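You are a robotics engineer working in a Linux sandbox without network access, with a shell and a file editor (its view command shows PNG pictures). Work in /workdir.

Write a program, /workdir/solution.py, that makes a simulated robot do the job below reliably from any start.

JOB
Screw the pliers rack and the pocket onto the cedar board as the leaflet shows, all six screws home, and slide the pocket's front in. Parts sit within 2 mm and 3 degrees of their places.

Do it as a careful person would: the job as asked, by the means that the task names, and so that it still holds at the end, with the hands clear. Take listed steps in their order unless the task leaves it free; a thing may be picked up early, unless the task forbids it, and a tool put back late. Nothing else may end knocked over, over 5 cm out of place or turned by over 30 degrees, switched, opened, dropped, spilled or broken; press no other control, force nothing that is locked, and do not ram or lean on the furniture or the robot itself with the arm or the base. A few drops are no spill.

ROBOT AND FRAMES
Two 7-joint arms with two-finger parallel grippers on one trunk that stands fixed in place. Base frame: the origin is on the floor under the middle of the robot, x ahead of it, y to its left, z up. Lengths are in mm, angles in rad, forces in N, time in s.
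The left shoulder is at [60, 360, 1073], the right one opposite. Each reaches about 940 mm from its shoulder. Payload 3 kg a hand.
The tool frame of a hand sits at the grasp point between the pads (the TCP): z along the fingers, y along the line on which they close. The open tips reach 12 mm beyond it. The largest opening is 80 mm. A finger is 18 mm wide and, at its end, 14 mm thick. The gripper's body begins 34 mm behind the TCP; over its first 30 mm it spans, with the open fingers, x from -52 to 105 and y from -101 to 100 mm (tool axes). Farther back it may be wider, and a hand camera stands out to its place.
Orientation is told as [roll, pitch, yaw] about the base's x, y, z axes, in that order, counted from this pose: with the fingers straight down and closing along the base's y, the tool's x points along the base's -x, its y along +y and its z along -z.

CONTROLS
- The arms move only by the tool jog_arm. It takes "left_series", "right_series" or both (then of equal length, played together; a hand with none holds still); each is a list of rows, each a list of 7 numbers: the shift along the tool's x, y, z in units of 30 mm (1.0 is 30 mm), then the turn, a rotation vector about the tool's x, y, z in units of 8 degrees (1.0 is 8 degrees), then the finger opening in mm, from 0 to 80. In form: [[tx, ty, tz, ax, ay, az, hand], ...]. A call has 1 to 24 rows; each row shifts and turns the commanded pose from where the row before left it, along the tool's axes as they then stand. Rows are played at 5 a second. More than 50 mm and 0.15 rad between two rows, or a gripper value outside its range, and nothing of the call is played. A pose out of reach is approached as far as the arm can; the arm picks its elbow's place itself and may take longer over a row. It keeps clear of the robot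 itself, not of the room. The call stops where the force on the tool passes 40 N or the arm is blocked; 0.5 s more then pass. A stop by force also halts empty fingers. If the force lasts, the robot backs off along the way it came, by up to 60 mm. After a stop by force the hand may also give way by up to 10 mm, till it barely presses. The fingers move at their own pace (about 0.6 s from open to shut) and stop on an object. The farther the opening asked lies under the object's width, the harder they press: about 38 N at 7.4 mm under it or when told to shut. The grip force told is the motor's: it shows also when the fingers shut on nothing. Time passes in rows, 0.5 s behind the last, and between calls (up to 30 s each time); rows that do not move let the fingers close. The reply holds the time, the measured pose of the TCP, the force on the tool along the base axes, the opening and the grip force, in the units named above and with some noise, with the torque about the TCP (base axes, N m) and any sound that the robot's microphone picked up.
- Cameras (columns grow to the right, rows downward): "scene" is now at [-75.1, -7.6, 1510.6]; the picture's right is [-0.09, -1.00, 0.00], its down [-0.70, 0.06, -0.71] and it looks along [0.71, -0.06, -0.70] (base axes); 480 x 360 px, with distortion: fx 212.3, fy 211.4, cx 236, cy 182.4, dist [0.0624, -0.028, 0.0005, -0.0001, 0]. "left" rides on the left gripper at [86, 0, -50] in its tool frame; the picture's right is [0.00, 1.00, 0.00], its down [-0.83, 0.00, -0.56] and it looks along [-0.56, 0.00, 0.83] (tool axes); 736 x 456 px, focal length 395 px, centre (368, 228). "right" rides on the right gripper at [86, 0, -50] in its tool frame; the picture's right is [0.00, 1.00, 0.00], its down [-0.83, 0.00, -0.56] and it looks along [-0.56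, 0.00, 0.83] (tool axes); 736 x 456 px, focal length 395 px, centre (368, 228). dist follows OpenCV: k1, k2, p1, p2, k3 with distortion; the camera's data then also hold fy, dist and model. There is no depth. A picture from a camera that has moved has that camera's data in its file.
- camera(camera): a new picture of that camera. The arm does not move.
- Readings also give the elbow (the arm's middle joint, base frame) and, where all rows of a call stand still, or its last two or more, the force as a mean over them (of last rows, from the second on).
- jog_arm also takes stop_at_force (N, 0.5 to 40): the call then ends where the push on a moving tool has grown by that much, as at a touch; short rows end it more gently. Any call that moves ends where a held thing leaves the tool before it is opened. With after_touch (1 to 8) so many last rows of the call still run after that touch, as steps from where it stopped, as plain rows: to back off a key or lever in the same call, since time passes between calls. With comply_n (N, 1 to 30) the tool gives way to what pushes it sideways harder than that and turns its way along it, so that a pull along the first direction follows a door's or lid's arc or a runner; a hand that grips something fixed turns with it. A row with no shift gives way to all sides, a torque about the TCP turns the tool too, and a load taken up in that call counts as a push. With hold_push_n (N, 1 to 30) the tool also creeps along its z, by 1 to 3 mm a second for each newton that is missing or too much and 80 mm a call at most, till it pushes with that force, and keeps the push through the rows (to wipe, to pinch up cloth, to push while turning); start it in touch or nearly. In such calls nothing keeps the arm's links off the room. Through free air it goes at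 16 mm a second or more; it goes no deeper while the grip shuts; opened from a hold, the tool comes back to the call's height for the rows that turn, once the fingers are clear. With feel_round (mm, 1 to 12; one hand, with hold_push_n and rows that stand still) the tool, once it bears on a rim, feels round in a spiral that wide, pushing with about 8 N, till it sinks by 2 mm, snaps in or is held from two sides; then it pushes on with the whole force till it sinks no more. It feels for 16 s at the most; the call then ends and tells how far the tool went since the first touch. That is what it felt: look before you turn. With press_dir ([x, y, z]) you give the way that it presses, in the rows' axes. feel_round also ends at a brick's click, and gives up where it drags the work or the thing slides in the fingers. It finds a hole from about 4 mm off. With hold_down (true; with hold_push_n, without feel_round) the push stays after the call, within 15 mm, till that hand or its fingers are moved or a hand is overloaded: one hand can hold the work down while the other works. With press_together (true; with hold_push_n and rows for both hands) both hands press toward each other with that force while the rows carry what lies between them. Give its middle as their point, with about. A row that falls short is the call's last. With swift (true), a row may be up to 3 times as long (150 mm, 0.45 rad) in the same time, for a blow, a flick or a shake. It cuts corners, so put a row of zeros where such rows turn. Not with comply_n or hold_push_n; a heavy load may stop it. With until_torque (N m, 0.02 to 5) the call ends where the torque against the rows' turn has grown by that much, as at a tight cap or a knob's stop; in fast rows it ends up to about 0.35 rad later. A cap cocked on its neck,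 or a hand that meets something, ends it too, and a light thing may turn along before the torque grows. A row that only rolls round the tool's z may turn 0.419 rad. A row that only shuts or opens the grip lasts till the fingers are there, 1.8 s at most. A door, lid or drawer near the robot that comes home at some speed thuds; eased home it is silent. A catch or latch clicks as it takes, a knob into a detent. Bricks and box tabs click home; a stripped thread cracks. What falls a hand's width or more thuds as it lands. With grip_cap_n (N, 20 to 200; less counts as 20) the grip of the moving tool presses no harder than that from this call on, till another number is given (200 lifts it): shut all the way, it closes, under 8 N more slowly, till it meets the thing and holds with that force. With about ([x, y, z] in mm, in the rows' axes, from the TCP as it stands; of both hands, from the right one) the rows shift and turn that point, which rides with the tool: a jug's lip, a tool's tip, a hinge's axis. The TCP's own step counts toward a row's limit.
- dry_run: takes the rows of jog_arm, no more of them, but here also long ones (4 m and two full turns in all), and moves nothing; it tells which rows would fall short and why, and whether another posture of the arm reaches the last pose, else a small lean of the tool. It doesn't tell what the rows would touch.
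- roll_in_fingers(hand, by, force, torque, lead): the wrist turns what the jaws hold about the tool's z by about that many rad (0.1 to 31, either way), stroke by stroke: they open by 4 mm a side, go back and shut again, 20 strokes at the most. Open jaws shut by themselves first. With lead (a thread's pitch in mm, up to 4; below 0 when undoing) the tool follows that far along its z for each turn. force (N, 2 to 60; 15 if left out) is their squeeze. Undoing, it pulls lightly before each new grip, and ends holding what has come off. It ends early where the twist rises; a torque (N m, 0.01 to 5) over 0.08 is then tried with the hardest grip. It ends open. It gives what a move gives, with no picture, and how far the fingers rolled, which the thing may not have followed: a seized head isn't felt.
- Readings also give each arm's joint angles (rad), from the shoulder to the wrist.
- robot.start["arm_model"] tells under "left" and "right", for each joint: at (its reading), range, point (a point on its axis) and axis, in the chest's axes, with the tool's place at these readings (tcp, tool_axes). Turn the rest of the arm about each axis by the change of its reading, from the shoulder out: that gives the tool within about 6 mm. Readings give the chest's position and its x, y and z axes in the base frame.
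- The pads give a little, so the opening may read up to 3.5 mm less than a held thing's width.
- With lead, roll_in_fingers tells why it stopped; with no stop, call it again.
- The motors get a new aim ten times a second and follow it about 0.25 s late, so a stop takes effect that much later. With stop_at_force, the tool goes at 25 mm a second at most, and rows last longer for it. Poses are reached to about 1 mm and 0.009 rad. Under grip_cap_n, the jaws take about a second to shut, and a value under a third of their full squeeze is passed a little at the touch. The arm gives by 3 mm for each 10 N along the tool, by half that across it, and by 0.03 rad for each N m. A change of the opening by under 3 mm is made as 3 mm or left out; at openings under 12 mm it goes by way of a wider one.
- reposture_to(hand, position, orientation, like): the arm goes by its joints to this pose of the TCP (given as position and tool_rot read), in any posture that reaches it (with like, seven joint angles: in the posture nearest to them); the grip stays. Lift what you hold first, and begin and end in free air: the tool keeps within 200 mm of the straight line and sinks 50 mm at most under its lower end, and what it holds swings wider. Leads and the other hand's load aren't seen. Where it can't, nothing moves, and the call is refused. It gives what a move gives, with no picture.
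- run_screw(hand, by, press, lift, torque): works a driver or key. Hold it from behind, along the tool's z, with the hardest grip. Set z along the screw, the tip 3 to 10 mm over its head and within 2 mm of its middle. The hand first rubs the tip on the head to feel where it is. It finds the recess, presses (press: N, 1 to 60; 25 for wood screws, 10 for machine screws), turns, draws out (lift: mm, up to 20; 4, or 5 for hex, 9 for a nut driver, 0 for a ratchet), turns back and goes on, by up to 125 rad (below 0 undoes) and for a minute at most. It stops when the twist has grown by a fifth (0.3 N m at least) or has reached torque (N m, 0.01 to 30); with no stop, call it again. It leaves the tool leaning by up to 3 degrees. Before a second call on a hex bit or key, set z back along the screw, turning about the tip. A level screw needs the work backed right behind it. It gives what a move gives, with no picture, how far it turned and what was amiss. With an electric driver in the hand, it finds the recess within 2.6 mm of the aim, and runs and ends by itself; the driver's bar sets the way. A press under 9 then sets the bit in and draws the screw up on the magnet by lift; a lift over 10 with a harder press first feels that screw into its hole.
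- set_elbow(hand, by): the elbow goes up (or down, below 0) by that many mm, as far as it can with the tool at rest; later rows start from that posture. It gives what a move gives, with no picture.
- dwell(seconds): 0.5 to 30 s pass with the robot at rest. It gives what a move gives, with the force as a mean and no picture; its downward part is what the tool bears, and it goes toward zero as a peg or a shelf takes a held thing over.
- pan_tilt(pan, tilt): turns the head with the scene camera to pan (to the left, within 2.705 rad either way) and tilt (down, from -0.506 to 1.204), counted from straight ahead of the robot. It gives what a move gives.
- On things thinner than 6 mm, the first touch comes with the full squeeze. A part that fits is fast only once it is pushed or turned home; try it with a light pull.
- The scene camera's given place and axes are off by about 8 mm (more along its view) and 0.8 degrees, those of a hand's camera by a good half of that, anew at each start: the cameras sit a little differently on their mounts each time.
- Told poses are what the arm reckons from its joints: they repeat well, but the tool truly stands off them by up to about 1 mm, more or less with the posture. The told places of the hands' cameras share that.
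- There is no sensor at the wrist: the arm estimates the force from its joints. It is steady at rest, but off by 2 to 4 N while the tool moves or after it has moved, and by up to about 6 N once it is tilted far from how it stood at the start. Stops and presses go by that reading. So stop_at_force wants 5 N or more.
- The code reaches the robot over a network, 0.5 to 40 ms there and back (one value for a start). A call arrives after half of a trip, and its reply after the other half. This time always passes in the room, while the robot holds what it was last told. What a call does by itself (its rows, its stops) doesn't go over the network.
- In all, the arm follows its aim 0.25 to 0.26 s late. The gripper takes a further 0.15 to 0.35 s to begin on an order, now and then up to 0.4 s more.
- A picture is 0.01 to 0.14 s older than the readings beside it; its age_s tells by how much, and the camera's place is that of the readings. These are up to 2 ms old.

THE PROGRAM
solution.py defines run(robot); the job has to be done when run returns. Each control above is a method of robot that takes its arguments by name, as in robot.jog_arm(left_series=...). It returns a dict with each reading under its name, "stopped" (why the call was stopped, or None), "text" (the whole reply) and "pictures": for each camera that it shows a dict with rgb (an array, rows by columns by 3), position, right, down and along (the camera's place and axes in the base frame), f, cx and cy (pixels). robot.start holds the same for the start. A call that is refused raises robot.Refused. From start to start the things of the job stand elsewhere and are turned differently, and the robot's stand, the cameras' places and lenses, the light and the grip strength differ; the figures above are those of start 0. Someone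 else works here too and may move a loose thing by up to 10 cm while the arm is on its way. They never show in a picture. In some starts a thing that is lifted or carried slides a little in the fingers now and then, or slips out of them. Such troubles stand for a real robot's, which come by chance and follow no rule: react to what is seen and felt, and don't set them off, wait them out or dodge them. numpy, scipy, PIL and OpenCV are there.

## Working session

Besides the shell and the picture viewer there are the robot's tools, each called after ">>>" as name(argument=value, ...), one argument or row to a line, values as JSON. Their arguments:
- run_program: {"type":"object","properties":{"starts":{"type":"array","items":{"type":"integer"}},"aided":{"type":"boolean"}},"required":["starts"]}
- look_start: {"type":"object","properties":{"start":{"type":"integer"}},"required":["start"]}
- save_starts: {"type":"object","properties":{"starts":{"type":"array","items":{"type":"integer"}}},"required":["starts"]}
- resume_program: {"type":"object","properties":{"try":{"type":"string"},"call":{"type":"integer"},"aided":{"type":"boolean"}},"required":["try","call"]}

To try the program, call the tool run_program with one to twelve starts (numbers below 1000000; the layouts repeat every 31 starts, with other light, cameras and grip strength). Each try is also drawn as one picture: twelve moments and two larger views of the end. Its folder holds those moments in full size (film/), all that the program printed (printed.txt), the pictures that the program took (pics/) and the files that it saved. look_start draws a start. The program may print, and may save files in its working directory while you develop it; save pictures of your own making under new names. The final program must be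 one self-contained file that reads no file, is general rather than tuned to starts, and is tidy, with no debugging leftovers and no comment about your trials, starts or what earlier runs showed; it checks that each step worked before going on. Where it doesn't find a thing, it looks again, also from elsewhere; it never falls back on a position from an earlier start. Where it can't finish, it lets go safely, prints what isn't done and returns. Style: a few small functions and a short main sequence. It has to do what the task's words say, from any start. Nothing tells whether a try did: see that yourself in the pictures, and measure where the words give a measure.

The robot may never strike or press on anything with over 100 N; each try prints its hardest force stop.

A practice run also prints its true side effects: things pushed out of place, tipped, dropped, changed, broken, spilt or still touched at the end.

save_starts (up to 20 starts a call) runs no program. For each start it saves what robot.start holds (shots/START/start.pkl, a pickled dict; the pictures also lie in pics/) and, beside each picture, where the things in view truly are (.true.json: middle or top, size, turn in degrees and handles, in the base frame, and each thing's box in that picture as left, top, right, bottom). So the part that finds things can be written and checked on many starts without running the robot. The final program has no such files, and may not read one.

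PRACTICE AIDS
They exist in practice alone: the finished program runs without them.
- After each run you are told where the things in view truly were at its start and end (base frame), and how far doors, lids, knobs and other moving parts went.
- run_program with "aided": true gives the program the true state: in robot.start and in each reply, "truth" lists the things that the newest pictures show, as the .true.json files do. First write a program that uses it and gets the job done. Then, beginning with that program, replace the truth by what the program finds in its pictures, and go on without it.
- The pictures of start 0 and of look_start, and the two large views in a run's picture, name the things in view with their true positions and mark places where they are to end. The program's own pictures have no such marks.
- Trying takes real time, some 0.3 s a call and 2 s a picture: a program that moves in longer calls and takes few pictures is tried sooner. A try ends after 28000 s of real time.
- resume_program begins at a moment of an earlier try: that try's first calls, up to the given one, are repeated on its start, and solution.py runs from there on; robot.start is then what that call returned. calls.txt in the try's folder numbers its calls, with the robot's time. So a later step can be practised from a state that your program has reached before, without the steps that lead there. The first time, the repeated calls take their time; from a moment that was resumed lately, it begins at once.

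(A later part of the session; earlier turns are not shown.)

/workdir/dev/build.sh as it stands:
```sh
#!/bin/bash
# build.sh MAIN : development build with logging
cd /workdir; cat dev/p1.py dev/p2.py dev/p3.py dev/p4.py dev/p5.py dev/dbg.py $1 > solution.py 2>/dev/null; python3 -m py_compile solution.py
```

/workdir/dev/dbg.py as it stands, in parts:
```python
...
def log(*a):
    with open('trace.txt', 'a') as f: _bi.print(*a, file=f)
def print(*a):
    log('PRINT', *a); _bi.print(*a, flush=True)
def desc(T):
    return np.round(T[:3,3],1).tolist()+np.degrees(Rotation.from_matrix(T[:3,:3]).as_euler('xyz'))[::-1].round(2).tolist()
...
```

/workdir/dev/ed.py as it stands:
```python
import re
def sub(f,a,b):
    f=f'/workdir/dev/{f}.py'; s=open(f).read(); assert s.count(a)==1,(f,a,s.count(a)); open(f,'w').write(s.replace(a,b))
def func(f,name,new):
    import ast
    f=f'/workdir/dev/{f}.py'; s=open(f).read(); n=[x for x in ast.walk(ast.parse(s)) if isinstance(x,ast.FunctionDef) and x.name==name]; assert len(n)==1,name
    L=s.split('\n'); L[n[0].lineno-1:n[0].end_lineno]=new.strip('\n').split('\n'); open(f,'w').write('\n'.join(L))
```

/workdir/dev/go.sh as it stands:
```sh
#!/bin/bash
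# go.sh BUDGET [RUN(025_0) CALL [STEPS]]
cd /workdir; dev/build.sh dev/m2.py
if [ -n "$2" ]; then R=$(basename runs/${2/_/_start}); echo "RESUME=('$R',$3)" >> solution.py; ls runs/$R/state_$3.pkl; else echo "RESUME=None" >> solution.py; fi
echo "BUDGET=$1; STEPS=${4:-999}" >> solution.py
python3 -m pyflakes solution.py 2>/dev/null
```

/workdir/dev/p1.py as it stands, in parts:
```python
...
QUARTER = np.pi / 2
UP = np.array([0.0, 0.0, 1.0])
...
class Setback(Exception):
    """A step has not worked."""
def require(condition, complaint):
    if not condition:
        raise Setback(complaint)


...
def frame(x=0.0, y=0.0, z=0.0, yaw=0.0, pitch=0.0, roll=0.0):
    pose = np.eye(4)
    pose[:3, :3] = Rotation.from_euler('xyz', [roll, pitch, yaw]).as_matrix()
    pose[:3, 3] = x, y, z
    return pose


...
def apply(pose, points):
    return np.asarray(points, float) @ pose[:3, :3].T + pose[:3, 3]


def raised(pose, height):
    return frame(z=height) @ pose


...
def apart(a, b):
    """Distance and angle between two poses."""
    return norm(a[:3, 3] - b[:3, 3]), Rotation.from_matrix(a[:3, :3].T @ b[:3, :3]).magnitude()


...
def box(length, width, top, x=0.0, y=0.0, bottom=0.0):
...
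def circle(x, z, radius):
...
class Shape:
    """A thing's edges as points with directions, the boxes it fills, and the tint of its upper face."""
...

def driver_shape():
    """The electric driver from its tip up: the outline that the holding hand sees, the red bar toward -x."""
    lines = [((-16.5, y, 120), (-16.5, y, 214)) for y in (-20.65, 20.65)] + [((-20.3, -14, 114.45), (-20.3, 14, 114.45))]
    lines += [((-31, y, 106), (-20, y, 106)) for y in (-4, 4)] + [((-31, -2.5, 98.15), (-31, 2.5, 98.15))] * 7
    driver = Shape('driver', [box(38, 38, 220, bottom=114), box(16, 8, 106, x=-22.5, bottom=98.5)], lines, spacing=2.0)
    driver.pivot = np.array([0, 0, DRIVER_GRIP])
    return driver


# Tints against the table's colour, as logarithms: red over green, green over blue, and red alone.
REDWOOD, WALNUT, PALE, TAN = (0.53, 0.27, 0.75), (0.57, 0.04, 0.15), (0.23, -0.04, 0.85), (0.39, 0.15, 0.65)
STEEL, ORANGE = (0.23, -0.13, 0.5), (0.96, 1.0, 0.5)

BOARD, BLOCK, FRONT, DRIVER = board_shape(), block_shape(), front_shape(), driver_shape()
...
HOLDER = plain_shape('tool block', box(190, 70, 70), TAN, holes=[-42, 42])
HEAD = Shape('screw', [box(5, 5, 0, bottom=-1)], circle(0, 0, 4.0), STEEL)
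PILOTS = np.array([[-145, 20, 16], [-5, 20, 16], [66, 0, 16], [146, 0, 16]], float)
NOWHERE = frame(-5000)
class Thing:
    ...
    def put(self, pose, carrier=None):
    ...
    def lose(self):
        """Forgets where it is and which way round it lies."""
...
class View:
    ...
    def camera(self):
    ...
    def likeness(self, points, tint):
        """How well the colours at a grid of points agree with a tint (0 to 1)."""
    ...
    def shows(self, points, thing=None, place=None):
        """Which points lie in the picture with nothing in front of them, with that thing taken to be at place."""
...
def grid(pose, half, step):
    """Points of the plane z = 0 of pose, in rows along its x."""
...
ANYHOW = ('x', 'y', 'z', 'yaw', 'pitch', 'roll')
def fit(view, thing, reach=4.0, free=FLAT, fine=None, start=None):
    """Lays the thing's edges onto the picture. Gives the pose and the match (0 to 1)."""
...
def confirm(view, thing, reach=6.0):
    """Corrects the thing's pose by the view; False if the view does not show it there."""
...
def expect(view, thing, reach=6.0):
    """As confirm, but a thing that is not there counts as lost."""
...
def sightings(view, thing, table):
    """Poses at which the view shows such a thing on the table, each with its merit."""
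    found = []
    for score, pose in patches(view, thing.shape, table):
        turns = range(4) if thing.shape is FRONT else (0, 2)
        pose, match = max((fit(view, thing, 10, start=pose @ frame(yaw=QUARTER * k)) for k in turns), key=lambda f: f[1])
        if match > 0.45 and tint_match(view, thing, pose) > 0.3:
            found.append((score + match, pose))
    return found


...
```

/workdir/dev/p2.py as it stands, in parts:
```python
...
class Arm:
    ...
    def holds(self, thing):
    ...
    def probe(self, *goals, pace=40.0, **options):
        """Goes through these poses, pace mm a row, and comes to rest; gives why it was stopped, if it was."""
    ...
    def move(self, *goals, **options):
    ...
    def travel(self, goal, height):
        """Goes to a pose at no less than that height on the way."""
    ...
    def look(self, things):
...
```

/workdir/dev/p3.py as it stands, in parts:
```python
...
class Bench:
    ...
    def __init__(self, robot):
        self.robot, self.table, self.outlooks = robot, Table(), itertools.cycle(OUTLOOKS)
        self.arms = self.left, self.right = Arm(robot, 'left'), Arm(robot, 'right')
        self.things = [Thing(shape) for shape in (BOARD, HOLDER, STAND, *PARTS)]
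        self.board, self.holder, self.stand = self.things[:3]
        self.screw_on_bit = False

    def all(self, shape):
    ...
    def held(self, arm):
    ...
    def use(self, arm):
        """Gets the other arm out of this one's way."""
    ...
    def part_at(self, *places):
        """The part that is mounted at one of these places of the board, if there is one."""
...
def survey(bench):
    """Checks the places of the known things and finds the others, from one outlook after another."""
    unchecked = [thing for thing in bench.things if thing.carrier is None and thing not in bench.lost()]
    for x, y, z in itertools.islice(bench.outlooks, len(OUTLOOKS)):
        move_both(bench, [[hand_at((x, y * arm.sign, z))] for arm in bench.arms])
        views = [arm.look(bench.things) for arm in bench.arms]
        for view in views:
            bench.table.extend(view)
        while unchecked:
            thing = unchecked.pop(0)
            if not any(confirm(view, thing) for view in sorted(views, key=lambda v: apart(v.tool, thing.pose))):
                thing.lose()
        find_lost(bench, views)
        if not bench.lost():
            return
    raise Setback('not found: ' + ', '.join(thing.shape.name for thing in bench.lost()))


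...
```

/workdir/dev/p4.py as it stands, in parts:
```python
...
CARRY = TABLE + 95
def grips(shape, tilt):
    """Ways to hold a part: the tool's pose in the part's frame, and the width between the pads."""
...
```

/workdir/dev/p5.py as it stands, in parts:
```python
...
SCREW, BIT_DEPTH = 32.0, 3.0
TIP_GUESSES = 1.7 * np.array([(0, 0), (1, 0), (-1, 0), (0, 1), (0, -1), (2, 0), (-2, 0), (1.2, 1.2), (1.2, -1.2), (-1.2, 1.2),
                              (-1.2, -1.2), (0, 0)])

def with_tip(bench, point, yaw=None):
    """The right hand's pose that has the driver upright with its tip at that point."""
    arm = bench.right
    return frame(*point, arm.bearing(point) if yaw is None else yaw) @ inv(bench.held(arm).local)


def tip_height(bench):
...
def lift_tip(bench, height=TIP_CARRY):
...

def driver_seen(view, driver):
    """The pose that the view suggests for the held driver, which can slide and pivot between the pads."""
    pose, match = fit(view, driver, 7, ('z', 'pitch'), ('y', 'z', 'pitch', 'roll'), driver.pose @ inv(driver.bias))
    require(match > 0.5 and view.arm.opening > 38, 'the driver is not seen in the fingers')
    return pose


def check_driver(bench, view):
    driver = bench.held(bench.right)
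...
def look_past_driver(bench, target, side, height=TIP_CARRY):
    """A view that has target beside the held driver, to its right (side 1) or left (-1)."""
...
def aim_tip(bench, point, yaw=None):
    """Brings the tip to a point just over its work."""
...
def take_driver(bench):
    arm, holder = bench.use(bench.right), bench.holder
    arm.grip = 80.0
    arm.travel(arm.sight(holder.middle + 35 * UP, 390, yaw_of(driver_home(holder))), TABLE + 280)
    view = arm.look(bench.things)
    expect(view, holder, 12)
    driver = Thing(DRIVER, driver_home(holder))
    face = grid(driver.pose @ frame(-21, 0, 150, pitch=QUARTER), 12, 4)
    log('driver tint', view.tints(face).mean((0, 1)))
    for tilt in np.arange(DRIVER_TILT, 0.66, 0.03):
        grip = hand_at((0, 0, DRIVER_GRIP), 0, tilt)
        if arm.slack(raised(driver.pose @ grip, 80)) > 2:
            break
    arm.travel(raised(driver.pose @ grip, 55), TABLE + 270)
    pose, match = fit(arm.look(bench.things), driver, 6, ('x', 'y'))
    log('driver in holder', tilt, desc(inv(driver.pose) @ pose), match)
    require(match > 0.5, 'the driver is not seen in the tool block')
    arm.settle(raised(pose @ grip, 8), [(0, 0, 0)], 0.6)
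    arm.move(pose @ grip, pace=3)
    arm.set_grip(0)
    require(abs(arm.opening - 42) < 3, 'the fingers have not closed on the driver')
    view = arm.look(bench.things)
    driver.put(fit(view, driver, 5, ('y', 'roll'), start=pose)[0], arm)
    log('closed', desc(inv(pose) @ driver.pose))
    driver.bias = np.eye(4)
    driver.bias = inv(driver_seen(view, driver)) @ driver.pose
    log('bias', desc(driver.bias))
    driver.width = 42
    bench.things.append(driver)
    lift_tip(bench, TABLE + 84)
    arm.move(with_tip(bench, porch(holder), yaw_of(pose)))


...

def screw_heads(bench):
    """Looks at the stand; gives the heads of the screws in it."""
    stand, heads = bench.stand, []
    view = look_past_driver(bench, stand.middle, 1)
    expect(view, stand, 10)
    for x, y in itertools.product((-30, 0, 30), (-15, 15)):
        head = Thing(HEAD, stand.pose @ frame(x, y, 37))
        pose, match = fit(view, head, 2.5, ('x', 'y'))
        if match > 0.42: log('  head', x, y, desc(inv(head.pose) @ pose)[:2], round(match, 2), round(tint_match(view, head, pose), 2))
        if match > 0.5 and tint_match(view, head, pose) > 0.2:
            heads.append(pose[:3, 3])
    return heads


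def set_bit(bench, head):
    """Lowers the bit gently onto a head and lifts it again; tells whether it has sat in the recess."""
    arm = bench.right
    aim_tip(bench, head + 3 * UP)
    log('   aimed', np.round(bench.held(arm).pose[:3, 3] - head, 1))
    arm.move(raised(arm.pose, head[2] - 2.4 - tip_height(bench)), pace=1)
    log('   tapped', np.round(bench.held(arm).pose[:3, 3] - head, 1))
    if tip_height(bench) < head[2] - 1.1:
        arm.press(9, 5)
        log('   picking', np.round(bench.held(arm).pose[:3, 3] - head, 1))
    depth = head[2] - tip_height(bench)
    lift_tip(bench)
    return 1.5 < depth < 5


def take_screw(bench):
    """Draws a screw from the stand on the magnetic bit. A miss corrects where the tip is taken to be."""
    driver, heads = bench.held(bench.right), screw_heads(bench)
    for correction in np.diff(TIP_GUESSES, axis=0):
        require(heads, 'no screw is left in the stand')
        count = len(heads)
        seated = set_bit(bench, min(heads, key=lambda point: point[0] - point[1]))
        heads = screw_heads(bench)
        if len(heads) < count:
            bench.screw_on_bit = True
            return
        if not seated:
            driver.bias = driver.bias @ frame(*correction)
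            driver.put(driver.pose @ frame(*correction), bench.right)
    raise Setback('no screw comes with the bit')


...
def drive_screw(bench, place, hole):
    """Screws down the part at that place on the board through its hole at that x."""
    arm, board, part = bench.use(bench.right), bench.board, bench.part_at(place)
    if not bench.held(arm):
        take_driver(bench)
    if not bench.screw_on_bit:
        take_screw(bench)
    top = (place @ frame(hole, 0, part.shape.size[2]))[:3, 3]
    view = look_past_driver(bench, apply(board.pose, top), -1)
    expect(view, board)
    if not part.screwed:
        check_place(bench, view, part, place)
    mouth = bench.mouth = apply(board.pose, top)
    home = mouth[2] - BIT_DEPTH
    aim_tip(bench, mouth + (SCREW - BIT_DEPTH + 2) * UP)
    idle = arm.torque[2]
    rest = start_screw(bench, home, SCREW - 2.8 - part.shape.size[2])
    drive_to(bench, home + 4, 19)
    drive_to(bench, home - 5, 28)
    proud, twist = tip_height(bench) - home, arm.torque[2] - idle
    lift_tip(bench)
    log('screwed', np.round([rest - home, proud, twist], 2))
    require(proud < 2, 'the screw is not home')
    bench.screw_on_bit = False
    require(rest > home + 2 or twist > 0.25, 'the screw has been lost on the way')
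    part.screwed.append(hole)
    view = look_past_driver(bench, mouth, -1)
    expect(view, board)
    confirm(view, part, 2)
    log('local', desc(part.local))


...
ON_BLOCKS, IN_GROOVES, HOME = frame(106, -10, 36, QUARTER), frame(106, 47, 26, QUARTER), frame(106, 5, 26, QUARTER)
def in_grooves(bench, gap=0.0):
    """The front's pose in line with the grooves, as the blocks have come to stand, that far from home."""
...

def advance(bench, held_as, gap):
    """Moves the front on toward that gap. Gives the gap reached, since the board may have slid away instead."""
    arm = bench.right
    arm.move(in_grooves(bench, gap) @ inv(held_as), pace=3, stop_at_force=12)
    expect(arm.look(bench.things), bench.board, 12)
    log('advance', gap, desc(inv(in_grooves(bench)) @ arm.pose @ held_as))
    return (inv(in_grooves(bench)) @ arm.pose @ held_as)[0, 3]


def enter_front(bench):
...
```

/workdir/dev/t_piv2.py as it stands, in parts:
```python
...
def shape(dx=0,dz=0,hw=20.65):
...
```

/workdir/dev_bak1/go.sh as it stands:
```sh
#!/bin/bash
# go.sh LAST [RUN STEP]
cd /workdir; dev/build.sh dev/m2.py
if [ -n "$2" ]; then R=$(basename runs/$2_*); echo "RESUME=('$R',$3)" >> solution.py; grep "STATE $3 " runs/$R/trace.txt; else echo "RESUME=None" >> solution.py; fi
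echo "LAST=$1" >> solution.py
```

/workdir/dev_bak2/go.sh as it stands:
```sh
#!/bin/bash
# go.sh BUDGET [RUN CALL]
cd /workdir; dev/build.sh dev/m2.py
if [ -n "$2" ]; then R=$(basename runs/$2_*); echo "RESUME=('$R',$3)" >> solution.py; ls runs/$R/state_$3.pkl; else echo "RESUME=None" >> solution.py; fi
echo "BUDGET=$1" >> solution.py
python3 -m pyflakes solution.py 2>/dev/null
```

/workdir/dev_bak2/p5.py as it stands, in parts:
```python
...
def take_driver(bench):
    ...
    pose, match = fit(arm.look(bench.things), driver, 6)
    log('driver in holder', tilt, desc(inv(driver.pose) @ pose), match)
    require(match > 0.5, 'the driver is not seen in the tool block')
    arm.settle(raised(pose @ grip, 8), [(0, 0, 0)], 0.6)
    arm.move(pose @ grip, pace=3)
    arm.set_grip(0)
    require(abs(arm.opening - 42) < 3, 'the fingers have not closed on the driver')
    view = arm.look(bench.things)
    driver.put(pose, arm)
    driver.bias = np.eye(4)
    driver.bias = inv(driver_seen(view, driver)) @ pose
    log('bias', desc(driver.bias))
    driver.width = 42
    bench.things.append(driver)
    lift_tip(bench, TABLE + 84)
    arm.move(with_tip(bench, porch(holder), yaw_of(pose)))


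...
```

View /workdir/pics/m.png

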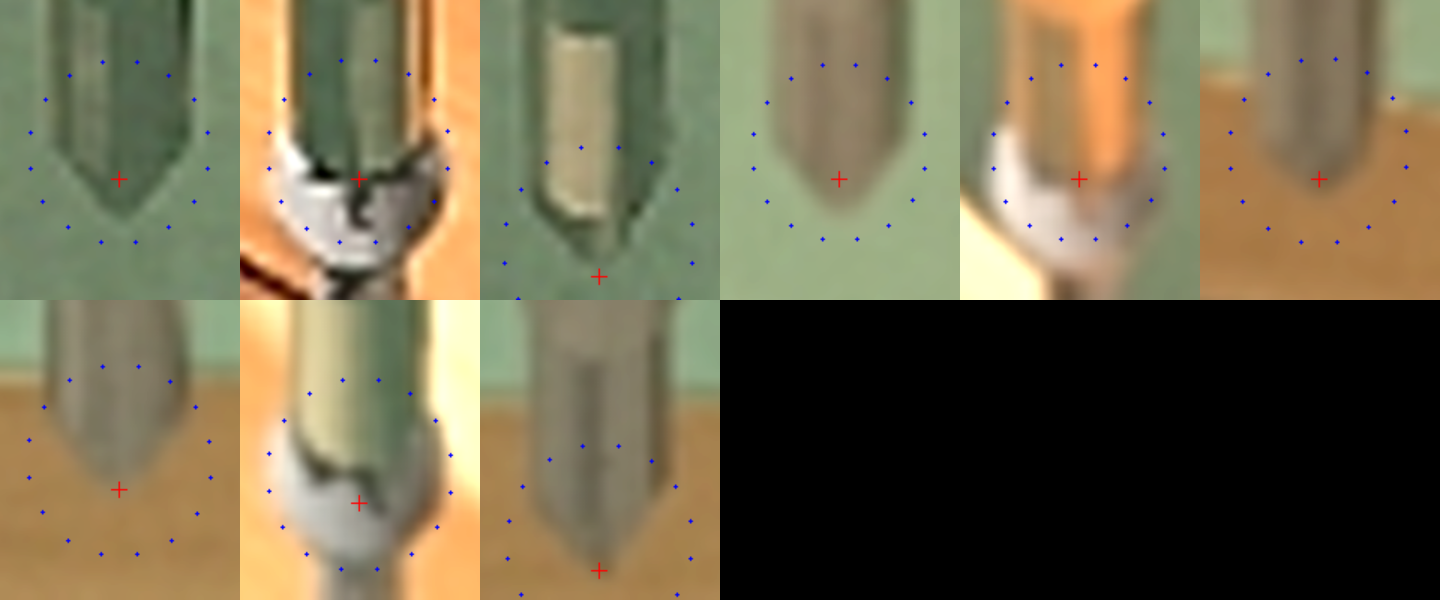

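```bash
cd /workdir/dev; grep -h "^found" ../runs/02*/trace.txt | awk '{print $NF}' | sort -n | head -8 | tr '\n' ' '; python3 - <<'P'
from ed import *
func('p1','driver_shape','''
def driver_shape():
    """The electric driver from its tip up: the outline that the holding hand sees, the red bar toward -x."""
    lines = [((-16.5, y, 120), (-16.5, y, 214)) for y in (-20.65, 20.65)] + [((-19.05, -14, 112.85), (-19.05, 14, 112.85))]
    lines += [((-29.75, y, 106), (-20, y, 106)) for y in (-4, 4)] + [((-29.75, -2.5, 96.55), (-29.75, 2.5, 96.55))] * 7
    driver = Shape('driver', [box(37, 37, 220, bottom=114), box(14, 8, 106, x=-22, bottom=98)], lines, spacing=2.0)
    driver.pivot = np.array([0, 0, 210])
    return driver
''')
sub('p1',"HEAD = Shape('screw', [box(5, 5, 0, bottom=-1)], circle(0, 0, 4.0), STEEL)\n","")
sub('p1',"STEEL, ORANGE = (0.23, -0.13, 0.5), (0.96, 1.0, 0.5)","STEEL = (0.26, -0.09, 0.3)")
sub('p1',"if match > 0.45 and tint_match(view, thing, pose) > 0.3:","if match > 0.45 and score + match > 1.05 and tint_match(view, thing, pose) > 0.3:")
func('p1','tint_match','''
def face_of(shape, pose):
    """A grid of points on the upper face of a thing at that pose."""
    return grid(pose @ frame(z=shape.face), 0.4 * shape.size[:2], shape.size[1] / 8)


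def tint_match(view, thing, pose):
    """How well the visible upper face of the thing, at that pose, has its tint."""
    points = face_of(thing.shape, pose)
    seen = view.shows(points, thing, pose)
    return view.likeness(points, thing.shape.tint)[seen].mean() if seen.any() else 0.0
''')
sub('p3','''        while unchecked:
            thing = unchecked.pop(0)
            if not any(confirm(view, thing) for view in sorted(views, key=lambda v: apart(v.tool, thing.pose))):
                thing.lose()
''','''        for thing in list(unchecked):
            facing = [view for view in views if view.shows(face_of(thing.shape, thing.pose), thing, thing.pose).mean() > 0.65]
            if facing:
                unchecked.remove(thing)
                if not any(confirm(view, thing) for view in sorted(facing, key=lambda v: apart(v.tool, thing.pose))):
                    thing.lose()
''')
sub('p3',"        self.screw_on_bit = False\n","")
func('p5','driver_seen','''
def driver_seen(view, driver):
    """The pose that the view suggests for the held driver, which can slide and pivot between the pads."""
    pose = fit(view, driver, 4, ('y', 'roll'), start=driver.pose @ inv(driver.bias))[0]
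    pose, match = fit(view, driver, 7, ('z', 'pitch'), ('y', 'z', 'pitch', 'roll'), pose)
    require(match > 0.6 and view.arm.holds(driver), 'the driver is not seen in the fingers')
    return pose
''')
sub('p5','''    face = grid(driver.pose @ frame(-21, 0, 150, pitch=QUARTER), 12, 4)
    log('driver tint', view.tints(face).mean((0, 1)))
''','')
sub('p5','''    driver.put(fit(view, driver, 5, ('y', 'roll'), start=pose)[0], arm)
    log('closed', desc(inv(pose) @ driver.pose))
    driver.bias = np.eye(4)
    driver.bias = inv(driver_seen(view, driver)) @ driver.pose
    log('bias', desc(driver.bias))
    driver.width = 42
''','''    driver.put(pose, arm)
    driver.width, driver.bias = 42, np.eye(4)
    seen = driver_seen(view, driver)
    ray = apply(inv(seen), view.camera[:3, 3])
    driver.bias = frame(*ray * (pose - seen)[2, 3] / ray[2])
    log('bias', desc(driver.bias), desc(inv(pose) @ seen @ driver.bias))
    driver.put(seen @ driver.bias, arm)
''')
func('p5','screw_heads','''
def screw_heads(bench):
    """Looks at the stand; gives the heads of the screws in it, the nearest first."""
    view = look_past_driver(bench, bench.stand.middle, 1)
    expect(view, bench.stand, 10)
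    places = [bench.stand.pose @ frame(x, y, 37) for x in (-30, 0, 30) for y in (-15, 15)]
    log('heads', [[round(float(view.likeness(grid(place, 2.4, 0.8), t).mean()), 2) for t in (STEEL, TAN)] for place in places])
    heads = [place[:3, 3] for place in places
             if view.likeness(grid(place, 2.4, 0.8), STEEL).mean() > view.likeness(grid(place, 2.4, 0.8), TAN).mean()]
    return sorted(heads, key=lambda head: head[0] - head[1])
''')
func('p5','set_bit','''
def set_bit(bench, head):
    """Presses the bit on a head till it turns and drops in, allowing for the arm's giving way forward."""
    arm, driver = bench.right, bench.held(bench.right)
    aim_tip(bench, head + 3 * UP)
    log('   aimed', np.round(apply(inv(driver.pose), head), 1))
    as_held, level = inv(driver.local), raised(driver.pose, head[2] - tip_height(bench))
    arm.move(level @ as_held, level @ frame(-2.3, 0, -4.5) @ as_held, pace=1.3)
    log('   pressed', np.round(apply(inv(driver.pose), head), 1))
    if tip_height(bench) > head[2] - 1.6:
        arm.move(*[driver.pose @ frame(1.5 * np.cos(a), 1.5 * np.sin(a), -0.1 * a) @ as_held for a in range(8)])
        log('   circled', np.round(apply(inv(driver.pose), head), 1))
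    lift_tip(bench)
''')
func('p5','take_screw','''
def take_screw(bench):
    """Draws a screw from the stand on the magnetic bit, unless one is out already that is not yet home."""
    left = 6 - sum(len(part.screwed) for part in bench.things)
    for nudge in NUDGES:
        heads = screw_heads(bench)
        if len(heads) < left:
            return
        set_bit(bench, heads[0] + (*nudge, 0))
    raise Setback('no screw comes with the bit')
''')
s=open('p5.py').read(); a=s.index('TIP_GUESSES ='); b=s.index('def with_tip')
open('p5.py','w').write(s[:a]+"NUDGES = [(0, 0), (0, 0), (-1.7, 0), (1.7, 0), (0, 1.7), (0, -1.7), (-2, 2), (2, -2), (-2, -2), (2, 2)]\n\n\n"+s[b:])
sub('p5','''    if not bench.screw_on_bit:
        take_screw(bench)
''','''    take_screw(bench)
''')
sub('p5',"    bench.screw_on_bit = False\n","")
P
sed -n '/^def push_front/,/^# ---/p' p5.py | head -5; cd ..; dev/go.sh 5
```

```text
0.82 0.88 1.23 1.29 1.45 1.46 1.48 1.54 def push_front(bench):
    """Pushes the front home with one pad, which leaves it free to find its way in the grooves."""
    arm, front = bench.use(bench.right), bench.part_at(IN_GROOVES)
    front.put(front.pose)
    pushed_as, arm.grip = inv(frame(-35) @ grips(FRONT, 0)[0][0]), 80.0
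```

```bash
cd /workdir/dev; python3 - <<'P'
from ed import *
func('p5','advance','''
def advance(bench, held_as, gap):
    """Moves the front on toward that gap. Gives the gap reached, since the board may have slid away instead."""
    arm = bench.right
    arm.probe(in_grooves(bench, gap) @ inv(held_as), pace=3, stop_at_force=12)
    expect(arm.look([thing for thing in bench.things if thing.shape is not FRONT]), bench.board, 12)
    log('advance', gap, desc(inv(in_grooves(bench)) @ arm.pose @ held_as))
    return (inv(in_grooves(bench)) @ arm.pose @ held_as)[0, 3]
''')
func('p5','push_front','''
def push_front(bench):
    """Pushes the front home with one pad, which leaves it free to find its way in the grooves."""
    arm, front = bench.use(bench.right), bench.part_at(IN_GROOVES)
    pushed_as, gap, arm.grip = inv(frame(-35) @ grips(FRONT, 0)[0][0]), 46, 80.0
    arm.travel(raised(in_grooves(bench, 54) @ inv(pushed_as), 30), CARRY)
    arm.move(in_grooves(bench, 54) @ inv(pushed_as), pace=5, stop_at_force=10)
    for _ in range(7):
        goal = max(gap - 16, -2.5)
        gap = advance(bench, pushed_as, goal)
        if goal < -2 and gap < 1.5:
            break
    arm.move(in_grooves(bench, gap + 4) @ inv(pushed_as), pace=3)
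    arm.move(raised(arm.pose, 50), pace=15)
    pose, match = fit(arm.look(bench.things), front, 4, fine=ANYHOW, start=in_grooves(bench))
    log('front in', desc(inv(in_grooves(bench)) @ pose), match)
    require(match > 0.5 and apart(pose, in_grooves(bench))[0] < 1.8, 'the front is not home')
    front.put(pose, bench.board)
''')
P
cd ..; dev/go.sh 5
```

```text
(no output)
```

>>> run_program(
  starts=[0,5,22],
)

```text
start 0: the program ran to its end; ended at 877 s after 536 calls; force stops 1, the hardest at 40 N; side effects: hb front is still touched; picture: runs/028_start0/film.png
truly, at the start (base frame, mm): cedar board middle [776.0, -88.0, 749.0], turned -78.0 degrees; walnut spacer middle [646.0, 144.0, 750.0], turned -168.0 degrees; walnut spacer middle [652.0, 246.0, 750.0], turned -154.0 degrees; pliers bar middle [597.0, -123.0, 747.0], turned -110.0 degrees; grooved cherry block middle [914.0, 144.0, 750.0], turned 165.0 degrees; grooved cherry block middle [764.0, 198.0, 750.0], turned 14.0 degrees; pocket front middle [833.0, 323.0, 750.0], turned -112.0 degrees; wood screw middle [745.0, -325.0, 761.0], turned -78.0 degrees; wood screw middle [751.0, -355.0, 761.0], turned -78.0 degrees; wood screw middle [757.0, -384.0, 761.0], turned -78.0 degrees; wood screw middle [774.0, -319.0, 761.0], turned -78.0 degrees; wood screw middle [780.0, -348.0, 761.0], turned -78.0 degrees; wood screw middle [786.0, -378.0, 761.0], turned -78.0 degrees; screw stand middle [765.0, -352.0, 754.0], turned -78.0 degrees; electric cross screwdriver middle [900.0, -391.0, 899.0], turned -95.0 degrees
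truly, at the end (base frame, mm): cedar board middle [642.0, 5.0, 749.0], turned -78.0 degrees; walnut spacer middle [641.0, 10.0, 766.0], turned -168.0 degrees; walnut spacer middle [611.0, 146.0, 766.0], turned -168.0 degrees; pliers bar middle [606.0, 74.0, 783.0], turned -78.0 degrees; grooved cherry block middle [656.0, -60.0, 766.0], turned -169.0 degrees; grooved cherry block middle [673.0, -138.0, 766.0], turned 11.0 degrees; pocket front middle [540.0, -312.0, 1051.0], turned 180.0 degrees; wood screw middle [630.0, 150.0, 760.0], turned 144.0 degrees; wood screw middle [591.0, 142.0, 774.0], turned 8.0 degrees; wood screw middle [656.0, -60.0, 760.0], turned 138.0 degrees; wood screw middle [660.0, 14.0, 760.0], turned -165.0 degrees; wood screw middle [621.0, 6.0, 774.0], turned -66.0 degrees; wood screw middle [673.0, -138.0, 760.0], turned -177.0 degrees; screw stand middle [757.0, -352.0, 754.0], turned -78.0 degrees; electric cross screwdriver middle [900.0, -388.0, 899.0], turned -95.0 degrees; cross screwdriver middle [894.0, -474.0, 841.0], turned -95.0 degrees
truly, parts that move: way bar (green end pushed in: it drives in; red: o slides from -5 (shut) to 5 (open) mm: 5 at the start, 5 to 5 on the way, 5 at the end; electric cross screwdriver shaft turns from 0 (shut) to 360 (open) degrees: 0 at the start, -31123.8 to 0 on the way, -31123.8 at the end
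Trying to drive a screw of the left spacer: the screw is not home.
Trying to drive a screw of the left spacer: the driver has been stopped.
Trying to set the front into the grooves: the board is not where it was seen.
Trying to get ready: there is no free spot for the pocket front.
Trying to get ready: there is no free spot for the pocket front.
Trying to clear the hands: there is no free spot for the pocket front.
Not done: fetch the front

start 5: the program ran to its end; ended at 186 s after 125 calls; force stops 0; side effects: none; picture: runs/028_start5/film.png
truly, at the start (base frame, mm): cedar board middle [765.0, -72.0, 749.0], turned -92.0 degrees; walnut spacer middle [611.0, 148.0, 750.0], turned 164.0 degrees; walnut spacer middle [685.0, 261.0, 750.0], turned 166.0 degrees; pliers bar middle [641.0, -93.0, 747.0], turned -83.0 degrees; grooved cherry block middle [888.0, 138.0, 750.0], turned 160.0 degrees; grooved cherry block middle [736.0, 188.0, 750.0], turned 39.0 degrees; pocket front middle [791.0, 333.0, 750.0], turned -45.0 degrees; wood screw middle [588.0, -250.0, 761.0], turned -84.0 degrees; wood screw middle [591.0, -280.0, 761.0], turned -84.0 degrees; wood screw middle [594.0, -310.0, 761.0], turned -84.0 degrees; wood screw middle [618.0, -247.0, 761.0], turned -84.0 degrees; wood screw middle [621.0, -277.0, 761.0], turned -84.0 degrees; wood screw middle [624.0, -307.0, 761.0], turned -84.0 degrees; electric cross screwdriver middle [752.0, -381.0, 899.0], turned -72.0 degrees; screw stand middle [606.0, -279.0, 754.0], turned -84.0 degrees; way bar (green end pushed in: it drives in; red: o middle [747.0, -383.0, 848.0], slid to 5.0 (shut -5.0, open 5.0)
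truly, at the end (base frame, mm): cedar board middle [676.0, 5.0, 749.0], turned -94.0 degrees; walnut spacer middle [621.0, 340.0, 750.0], turned -180.0 degrees; walnut spacer middle [758.0, 207.0, 750.0], turned -179.0 degrees; pliers bar middle [660.0, 420.0, 747.0], turned 0.0 degrees; grooved cherry block middle [888.0, 138.0, 750.0], turned 160.0 degrees; grooved cherry block middle [581.0, 258.0, 750.0], turned 0.0 degrees; pocket front middle [791.0, 333.0, 750.0], turned -45.0 degrees; wood screw middle [588.0, -250.0, 761.0], turned -84.0 degrees; wood screw middle [591.0, -280.0, 761.0], turned -84.0 degrees; wood screw middle [594.0, -310.0, 761.0], turned -84.0 degrees; wood screw middle [618.0, -247.0, 761.0], turned -84.0 degrees; wood screw middle [621.0, -277.0, 761.0], turned -84.0 degrees; wood screw middle [624.0, -307.0, 761.0], turned -84.0 degrees; electric cross screwdriver middle [752.0, -381.0, 899.0], turned -72.0 degrees; way bar (green end pushed in: it drives in; red: o middle [747.0, -383.0, 848.0], slid to 5.0 (shut -5.0, open 5.0); cross screwdriver middle [778.0, -461.0, 841.0], turned -72.0 degrees
truly, parts that move: way bar (green end pushed in: it drives in; red: o slides from -5 (shut) to 5 (open) mm: 5 at the start, 5 to 5 on the way, 5 at the end; electric cross screwdriver shaft turns from 0 (shut) to 360 (open) degrees: 0 at the start, 0 to 0 on the way, 0 at the end
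Trying to place the left spacer: the spacer is not where it was seen.
Trying to place the left spacer: the spacer cannot be reached.
Trying to place the left spacer: the spacer cannot be reached.
Trying to place the left spacer: the spacer cannot be reached.
Trying to place the left spacer: the spacer cannot be reached.
Not done: place the left spacer

start 22: the program ran to its end; ended at 270 s after 187 calls; force stops 0; side effects: hb tools power is still touched; picture: runs/028_start22/film.png
truly, at the start (base frame, mm): cedar board middle [785.0, -61.0, 749.0], turned -89.0 degrees; walnut spacer middle [707.0, 200.0, 750.0], turned -170.0 degrees; walnut spacer middle [596.0, 257.0, 750.0], turned -154.0 degrees; pliers bar middle [626.0, 57.0, 747.0], turned -56.0 degrees; grooved cherry block middle [871.0, 212.0, 750.0], turned 174.0 degrees; grooved cherry block middle [729.0, 265.0, 750.0], turned -22.0 degrees; pocket front middle [854.0, 396.0, 750.0], turned 114.0 degrees; wood screw middle [681.0, -366.0, 761.0], turned -55.0 degrees; wood screw middle [698.0, -391.0, 761.0], turned -55.0 degrees; wood screw middle [715.0, -415.0, 761.0], turned -55.0 degrees; wood screw middle [705.0, -349.0, 761.0], turned -55.0 degrees; wood screw middle [722.0, -374.0, 761.0], turned -55.0 degrees; wood screw middle [739.0, -398.0, 761.0], turned -55.0 degrees; screw stand middle [710.0, -382.0, 754.0], turned -55.0 degrees; cross screwdriver middle [931.0, -292.0, 841.0], turned -102.0 degrees; electric cross screwdriver middle [947.0, -210.0, 899.0], turned -102.0 degrees
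truly, at the end (base frame, mm): 
truly, parts that move: way bar (green end pushed in: it drives in; red: o slides from -5 (shut) to 5 (open) mm: 5 at the start, 5 to 5 on the way, 5 at the end; electric cross screwdriver shaft turns from 0 (shut) to 360 (open) degrees: 0 at the start, 0 to 0 on the way, 0 at the end
Trying to drive a screw of the left spacer: the right hand does not get to its place.
Trying to drive a screw of the left spacer: the right hand does not get to its place.
Trying to drive a screw of the left spacer: the right hand does not get to its place.
Trying to drive a screw of the left spacer: the right hand does not get to its place.
Trying to drive a screw of the left spacer: the right hand does not get to its place.
Trying to clear the hands: the right hand has met something.
Not done: drive a screw of the left spacer
```

```bash
cd /workdir; cat > dev/sum.py <<'P'
import re,glob,sys,numpy as np
# compact summary of a run's trace
for d in sorted(sum([glob.glob('/workdir/runs/'+a.replace('_','_start')+('*' if '_' not in a else '')) for a in sys.argv[1:]],[])):
    print('#####',d.split('/')[-1]); o=''; last=None
    for l in open(d+'/trace.txt'):
        l=l.rstrip().replace('np.float64','')
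        m=re.match(r'   (driving \d+|rests|felt) \[(.*?)\] ?(\S*)',l)
        if l.startswith('STATE'):
            if o: print(o)
            o=l[6:]; last=None
        elif l.startswith('=== STEP'): o+=' '+l[9:].replace('drive a screw of the','screw').replace('the ','')+':'
        elif m:
            v=m[2].split(); k=m[1].replace('driving ','')
            o+=(f' <{k} {v[0]},{v[1]}>' if k!=last else ' ')+v[2]; last=k
        elif re.match('   (pressed|circled)',l): o+=' '+l.split()[0][0].upper()+'['+' '.join(l[l.index('[')+1:-1].split())+']'
        elif l.startswith('screwed'): o+=' ='+' '.join(l[8:].split())
        elif l.startswith('mounted'): o+=' M['+' '.join(l[l.rindex('[')+1:-1].split())+']'
        elif l.startswith('put down'): o+=' park'
        elif l.startswith('advance'): o+=f' A{float(l.split()[1]):.0f}'+str(eval(l[l.index('['):])[:3]).replace(' ','')
        elif l.startswith(('PRINT','front in')): o+=' !!'+l.split(': ')[-1]
        elif l.startswith('driver in holder'): o+=f' tilt{float(l.split()[3]):.2f}'
    print(o)
P
python3 dev/sum.py 028
```

```text
##### 028_start0
0 get ready: park park park
87 place left spacer: M[0.42 0.56 0.86]
110 screw left spacer: tilt0.30 P[2.4 -0.7 2.7] <rests 0.6,-1.1>27.1 <felt 4.2,-1.>-0.1 <rests 4.3,-0.7>-0.1 <13 5.9,0.5>-0.1 <19 6.9,1.8>-0.5 <28 8.5,3.>-0.6 =[2.88 2.42 0.06] !!the screw is not home.
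140 get ready:
146 screw left spacer: <rests 1.7,0.4>8.9 <13 1.6,0.1>-0.6 <19 2.6,-1.4>-0.6 <28 5.3,2.>-1. -2.1 -3.6 -5.9 !!the driver has been stopped.
163 get ready:
169 screw left spacer: <rests -0.6,0.1>7.1 <13 -0.5,0.2>5.6 4.1 3. <19 0.2,0.8>0.3 <28 0.3,1.1>-2.9 -2.9 =[10.09 0.09 0.86]
188 place right spacer: M[0.79 0.43 0.94]
207 screw right spacer: P[1.4 -0.6 3.] <rests 0.4,0.7>5.7 <13 0.2,0.8>4. <19 0.8,1.>0.6 <28 2.2,1.5>-3.8 -3.8 =[ 8.69 -0.81 0.42]
231 place bar: M[1.3 1.36 0.98] M[1.38 1.34 0.97] M[0.95 1.37 0.97]
279 screw bar: P[1.7 -0.5 0.5] C[0.6 -0.3 2.9] <rests 0.1,0.5>12. <13 -0.1,0.9>10.7 9.5 <19 -0.3,0.8>6.5 3.9 2.2 1.1 0.2 <28 -0.1,1.>-2.8 -3.3 -3.3 =[15.03 -0.27 0.78]
308 screw bar: P[0.3 -0.4 1.] C[1.5 -0.5 2.9] <rests 0.3,-0.3>13.7 <13 1.3,1.9>13.5 <felt -1.5,2.2>13.9 <rests -0.4,1.8>13.9 <13 0.4,3.>13.7 <felt -1.1,-3.6>8.7 <rests -1.,-3.9>9. <13 -0.8,-3.5>7.3 <19 -0.7,-3.4>4.2 1.4 -0.3 <28 -0.3,-3.7>-3.9 -4.1 =[11.98 -1.09 0.82]
342 place left block: park M[0.64 0.38 0.81]
384 screw left block: P[2.4 -0.4 2.3] <rests -0.2,-0.3>25.7 <felt 0.6,1.1>2.9 <rests 0.6,1.4>3.6 <13 0.8,1.4>1.6 <19 1.,1.3>-1.2 <28 1.,1.6>-3.9 -3.9 =[ 6.61 -0.9 0.47]
411 place right block: M[0.64 0.4 0.75]
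433 screw right block: P[1.4 -0.7 2.4] <rests -1.1,0.7>5.5 <13 -1.1,0.8>3.7 <19 0.8,1.8>0.1 <28 0.9,1.7>-4. -4. =[ 8.54 -0.97 0.54]
455 put driver back:
467 fetch front: park M[0.88 0.46 0.92]
499 set front into grooves: !!the board is not where it was seen.
520 get ready: !!there is no free spot for the pocket front.
527 get ready: !!there is no free spot for the pocket front.
533 clear hands: !!there is no free spot for the pocket front. !!fetch the front
##### 028_start22
0 get ready: park park
68 place left spacer: M[0.73 0.35 0.95]
94 screw left spacer: tilt0.63 P[0.4 0.7 2.5] !!the right hand does not get to its place.
118 get ready:
124 screw left spacer: !!the right hand does not get to its place.
131 get ready:
137 screw left spacer: !!the right hand does not get to its place.
144 get ready:
150 screw left spacer: !!the right hand does not get to its place.
157 get ready:
163 screw left spacer: !!the right hand does not get to its place.
170 clear hands: !!the right hand has met something. !!drive a screw of the left spacer
##### 028_start5
0 get ready: park park park
84 place left spacer: !!the spacer is not where it was seen.
90 get ready:
97 place left spacer: !!the spacer cannot be reached.
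100 get ready:
107 place left spacer: !!the spacer cannot be reached.
107 get ready:
114 place left spacer: !!the spacer cannot be reached.
114 get ready:
120 place left spacer: !!the spacer cannot be reached.
120 clear hands: !!place the left spacer
```

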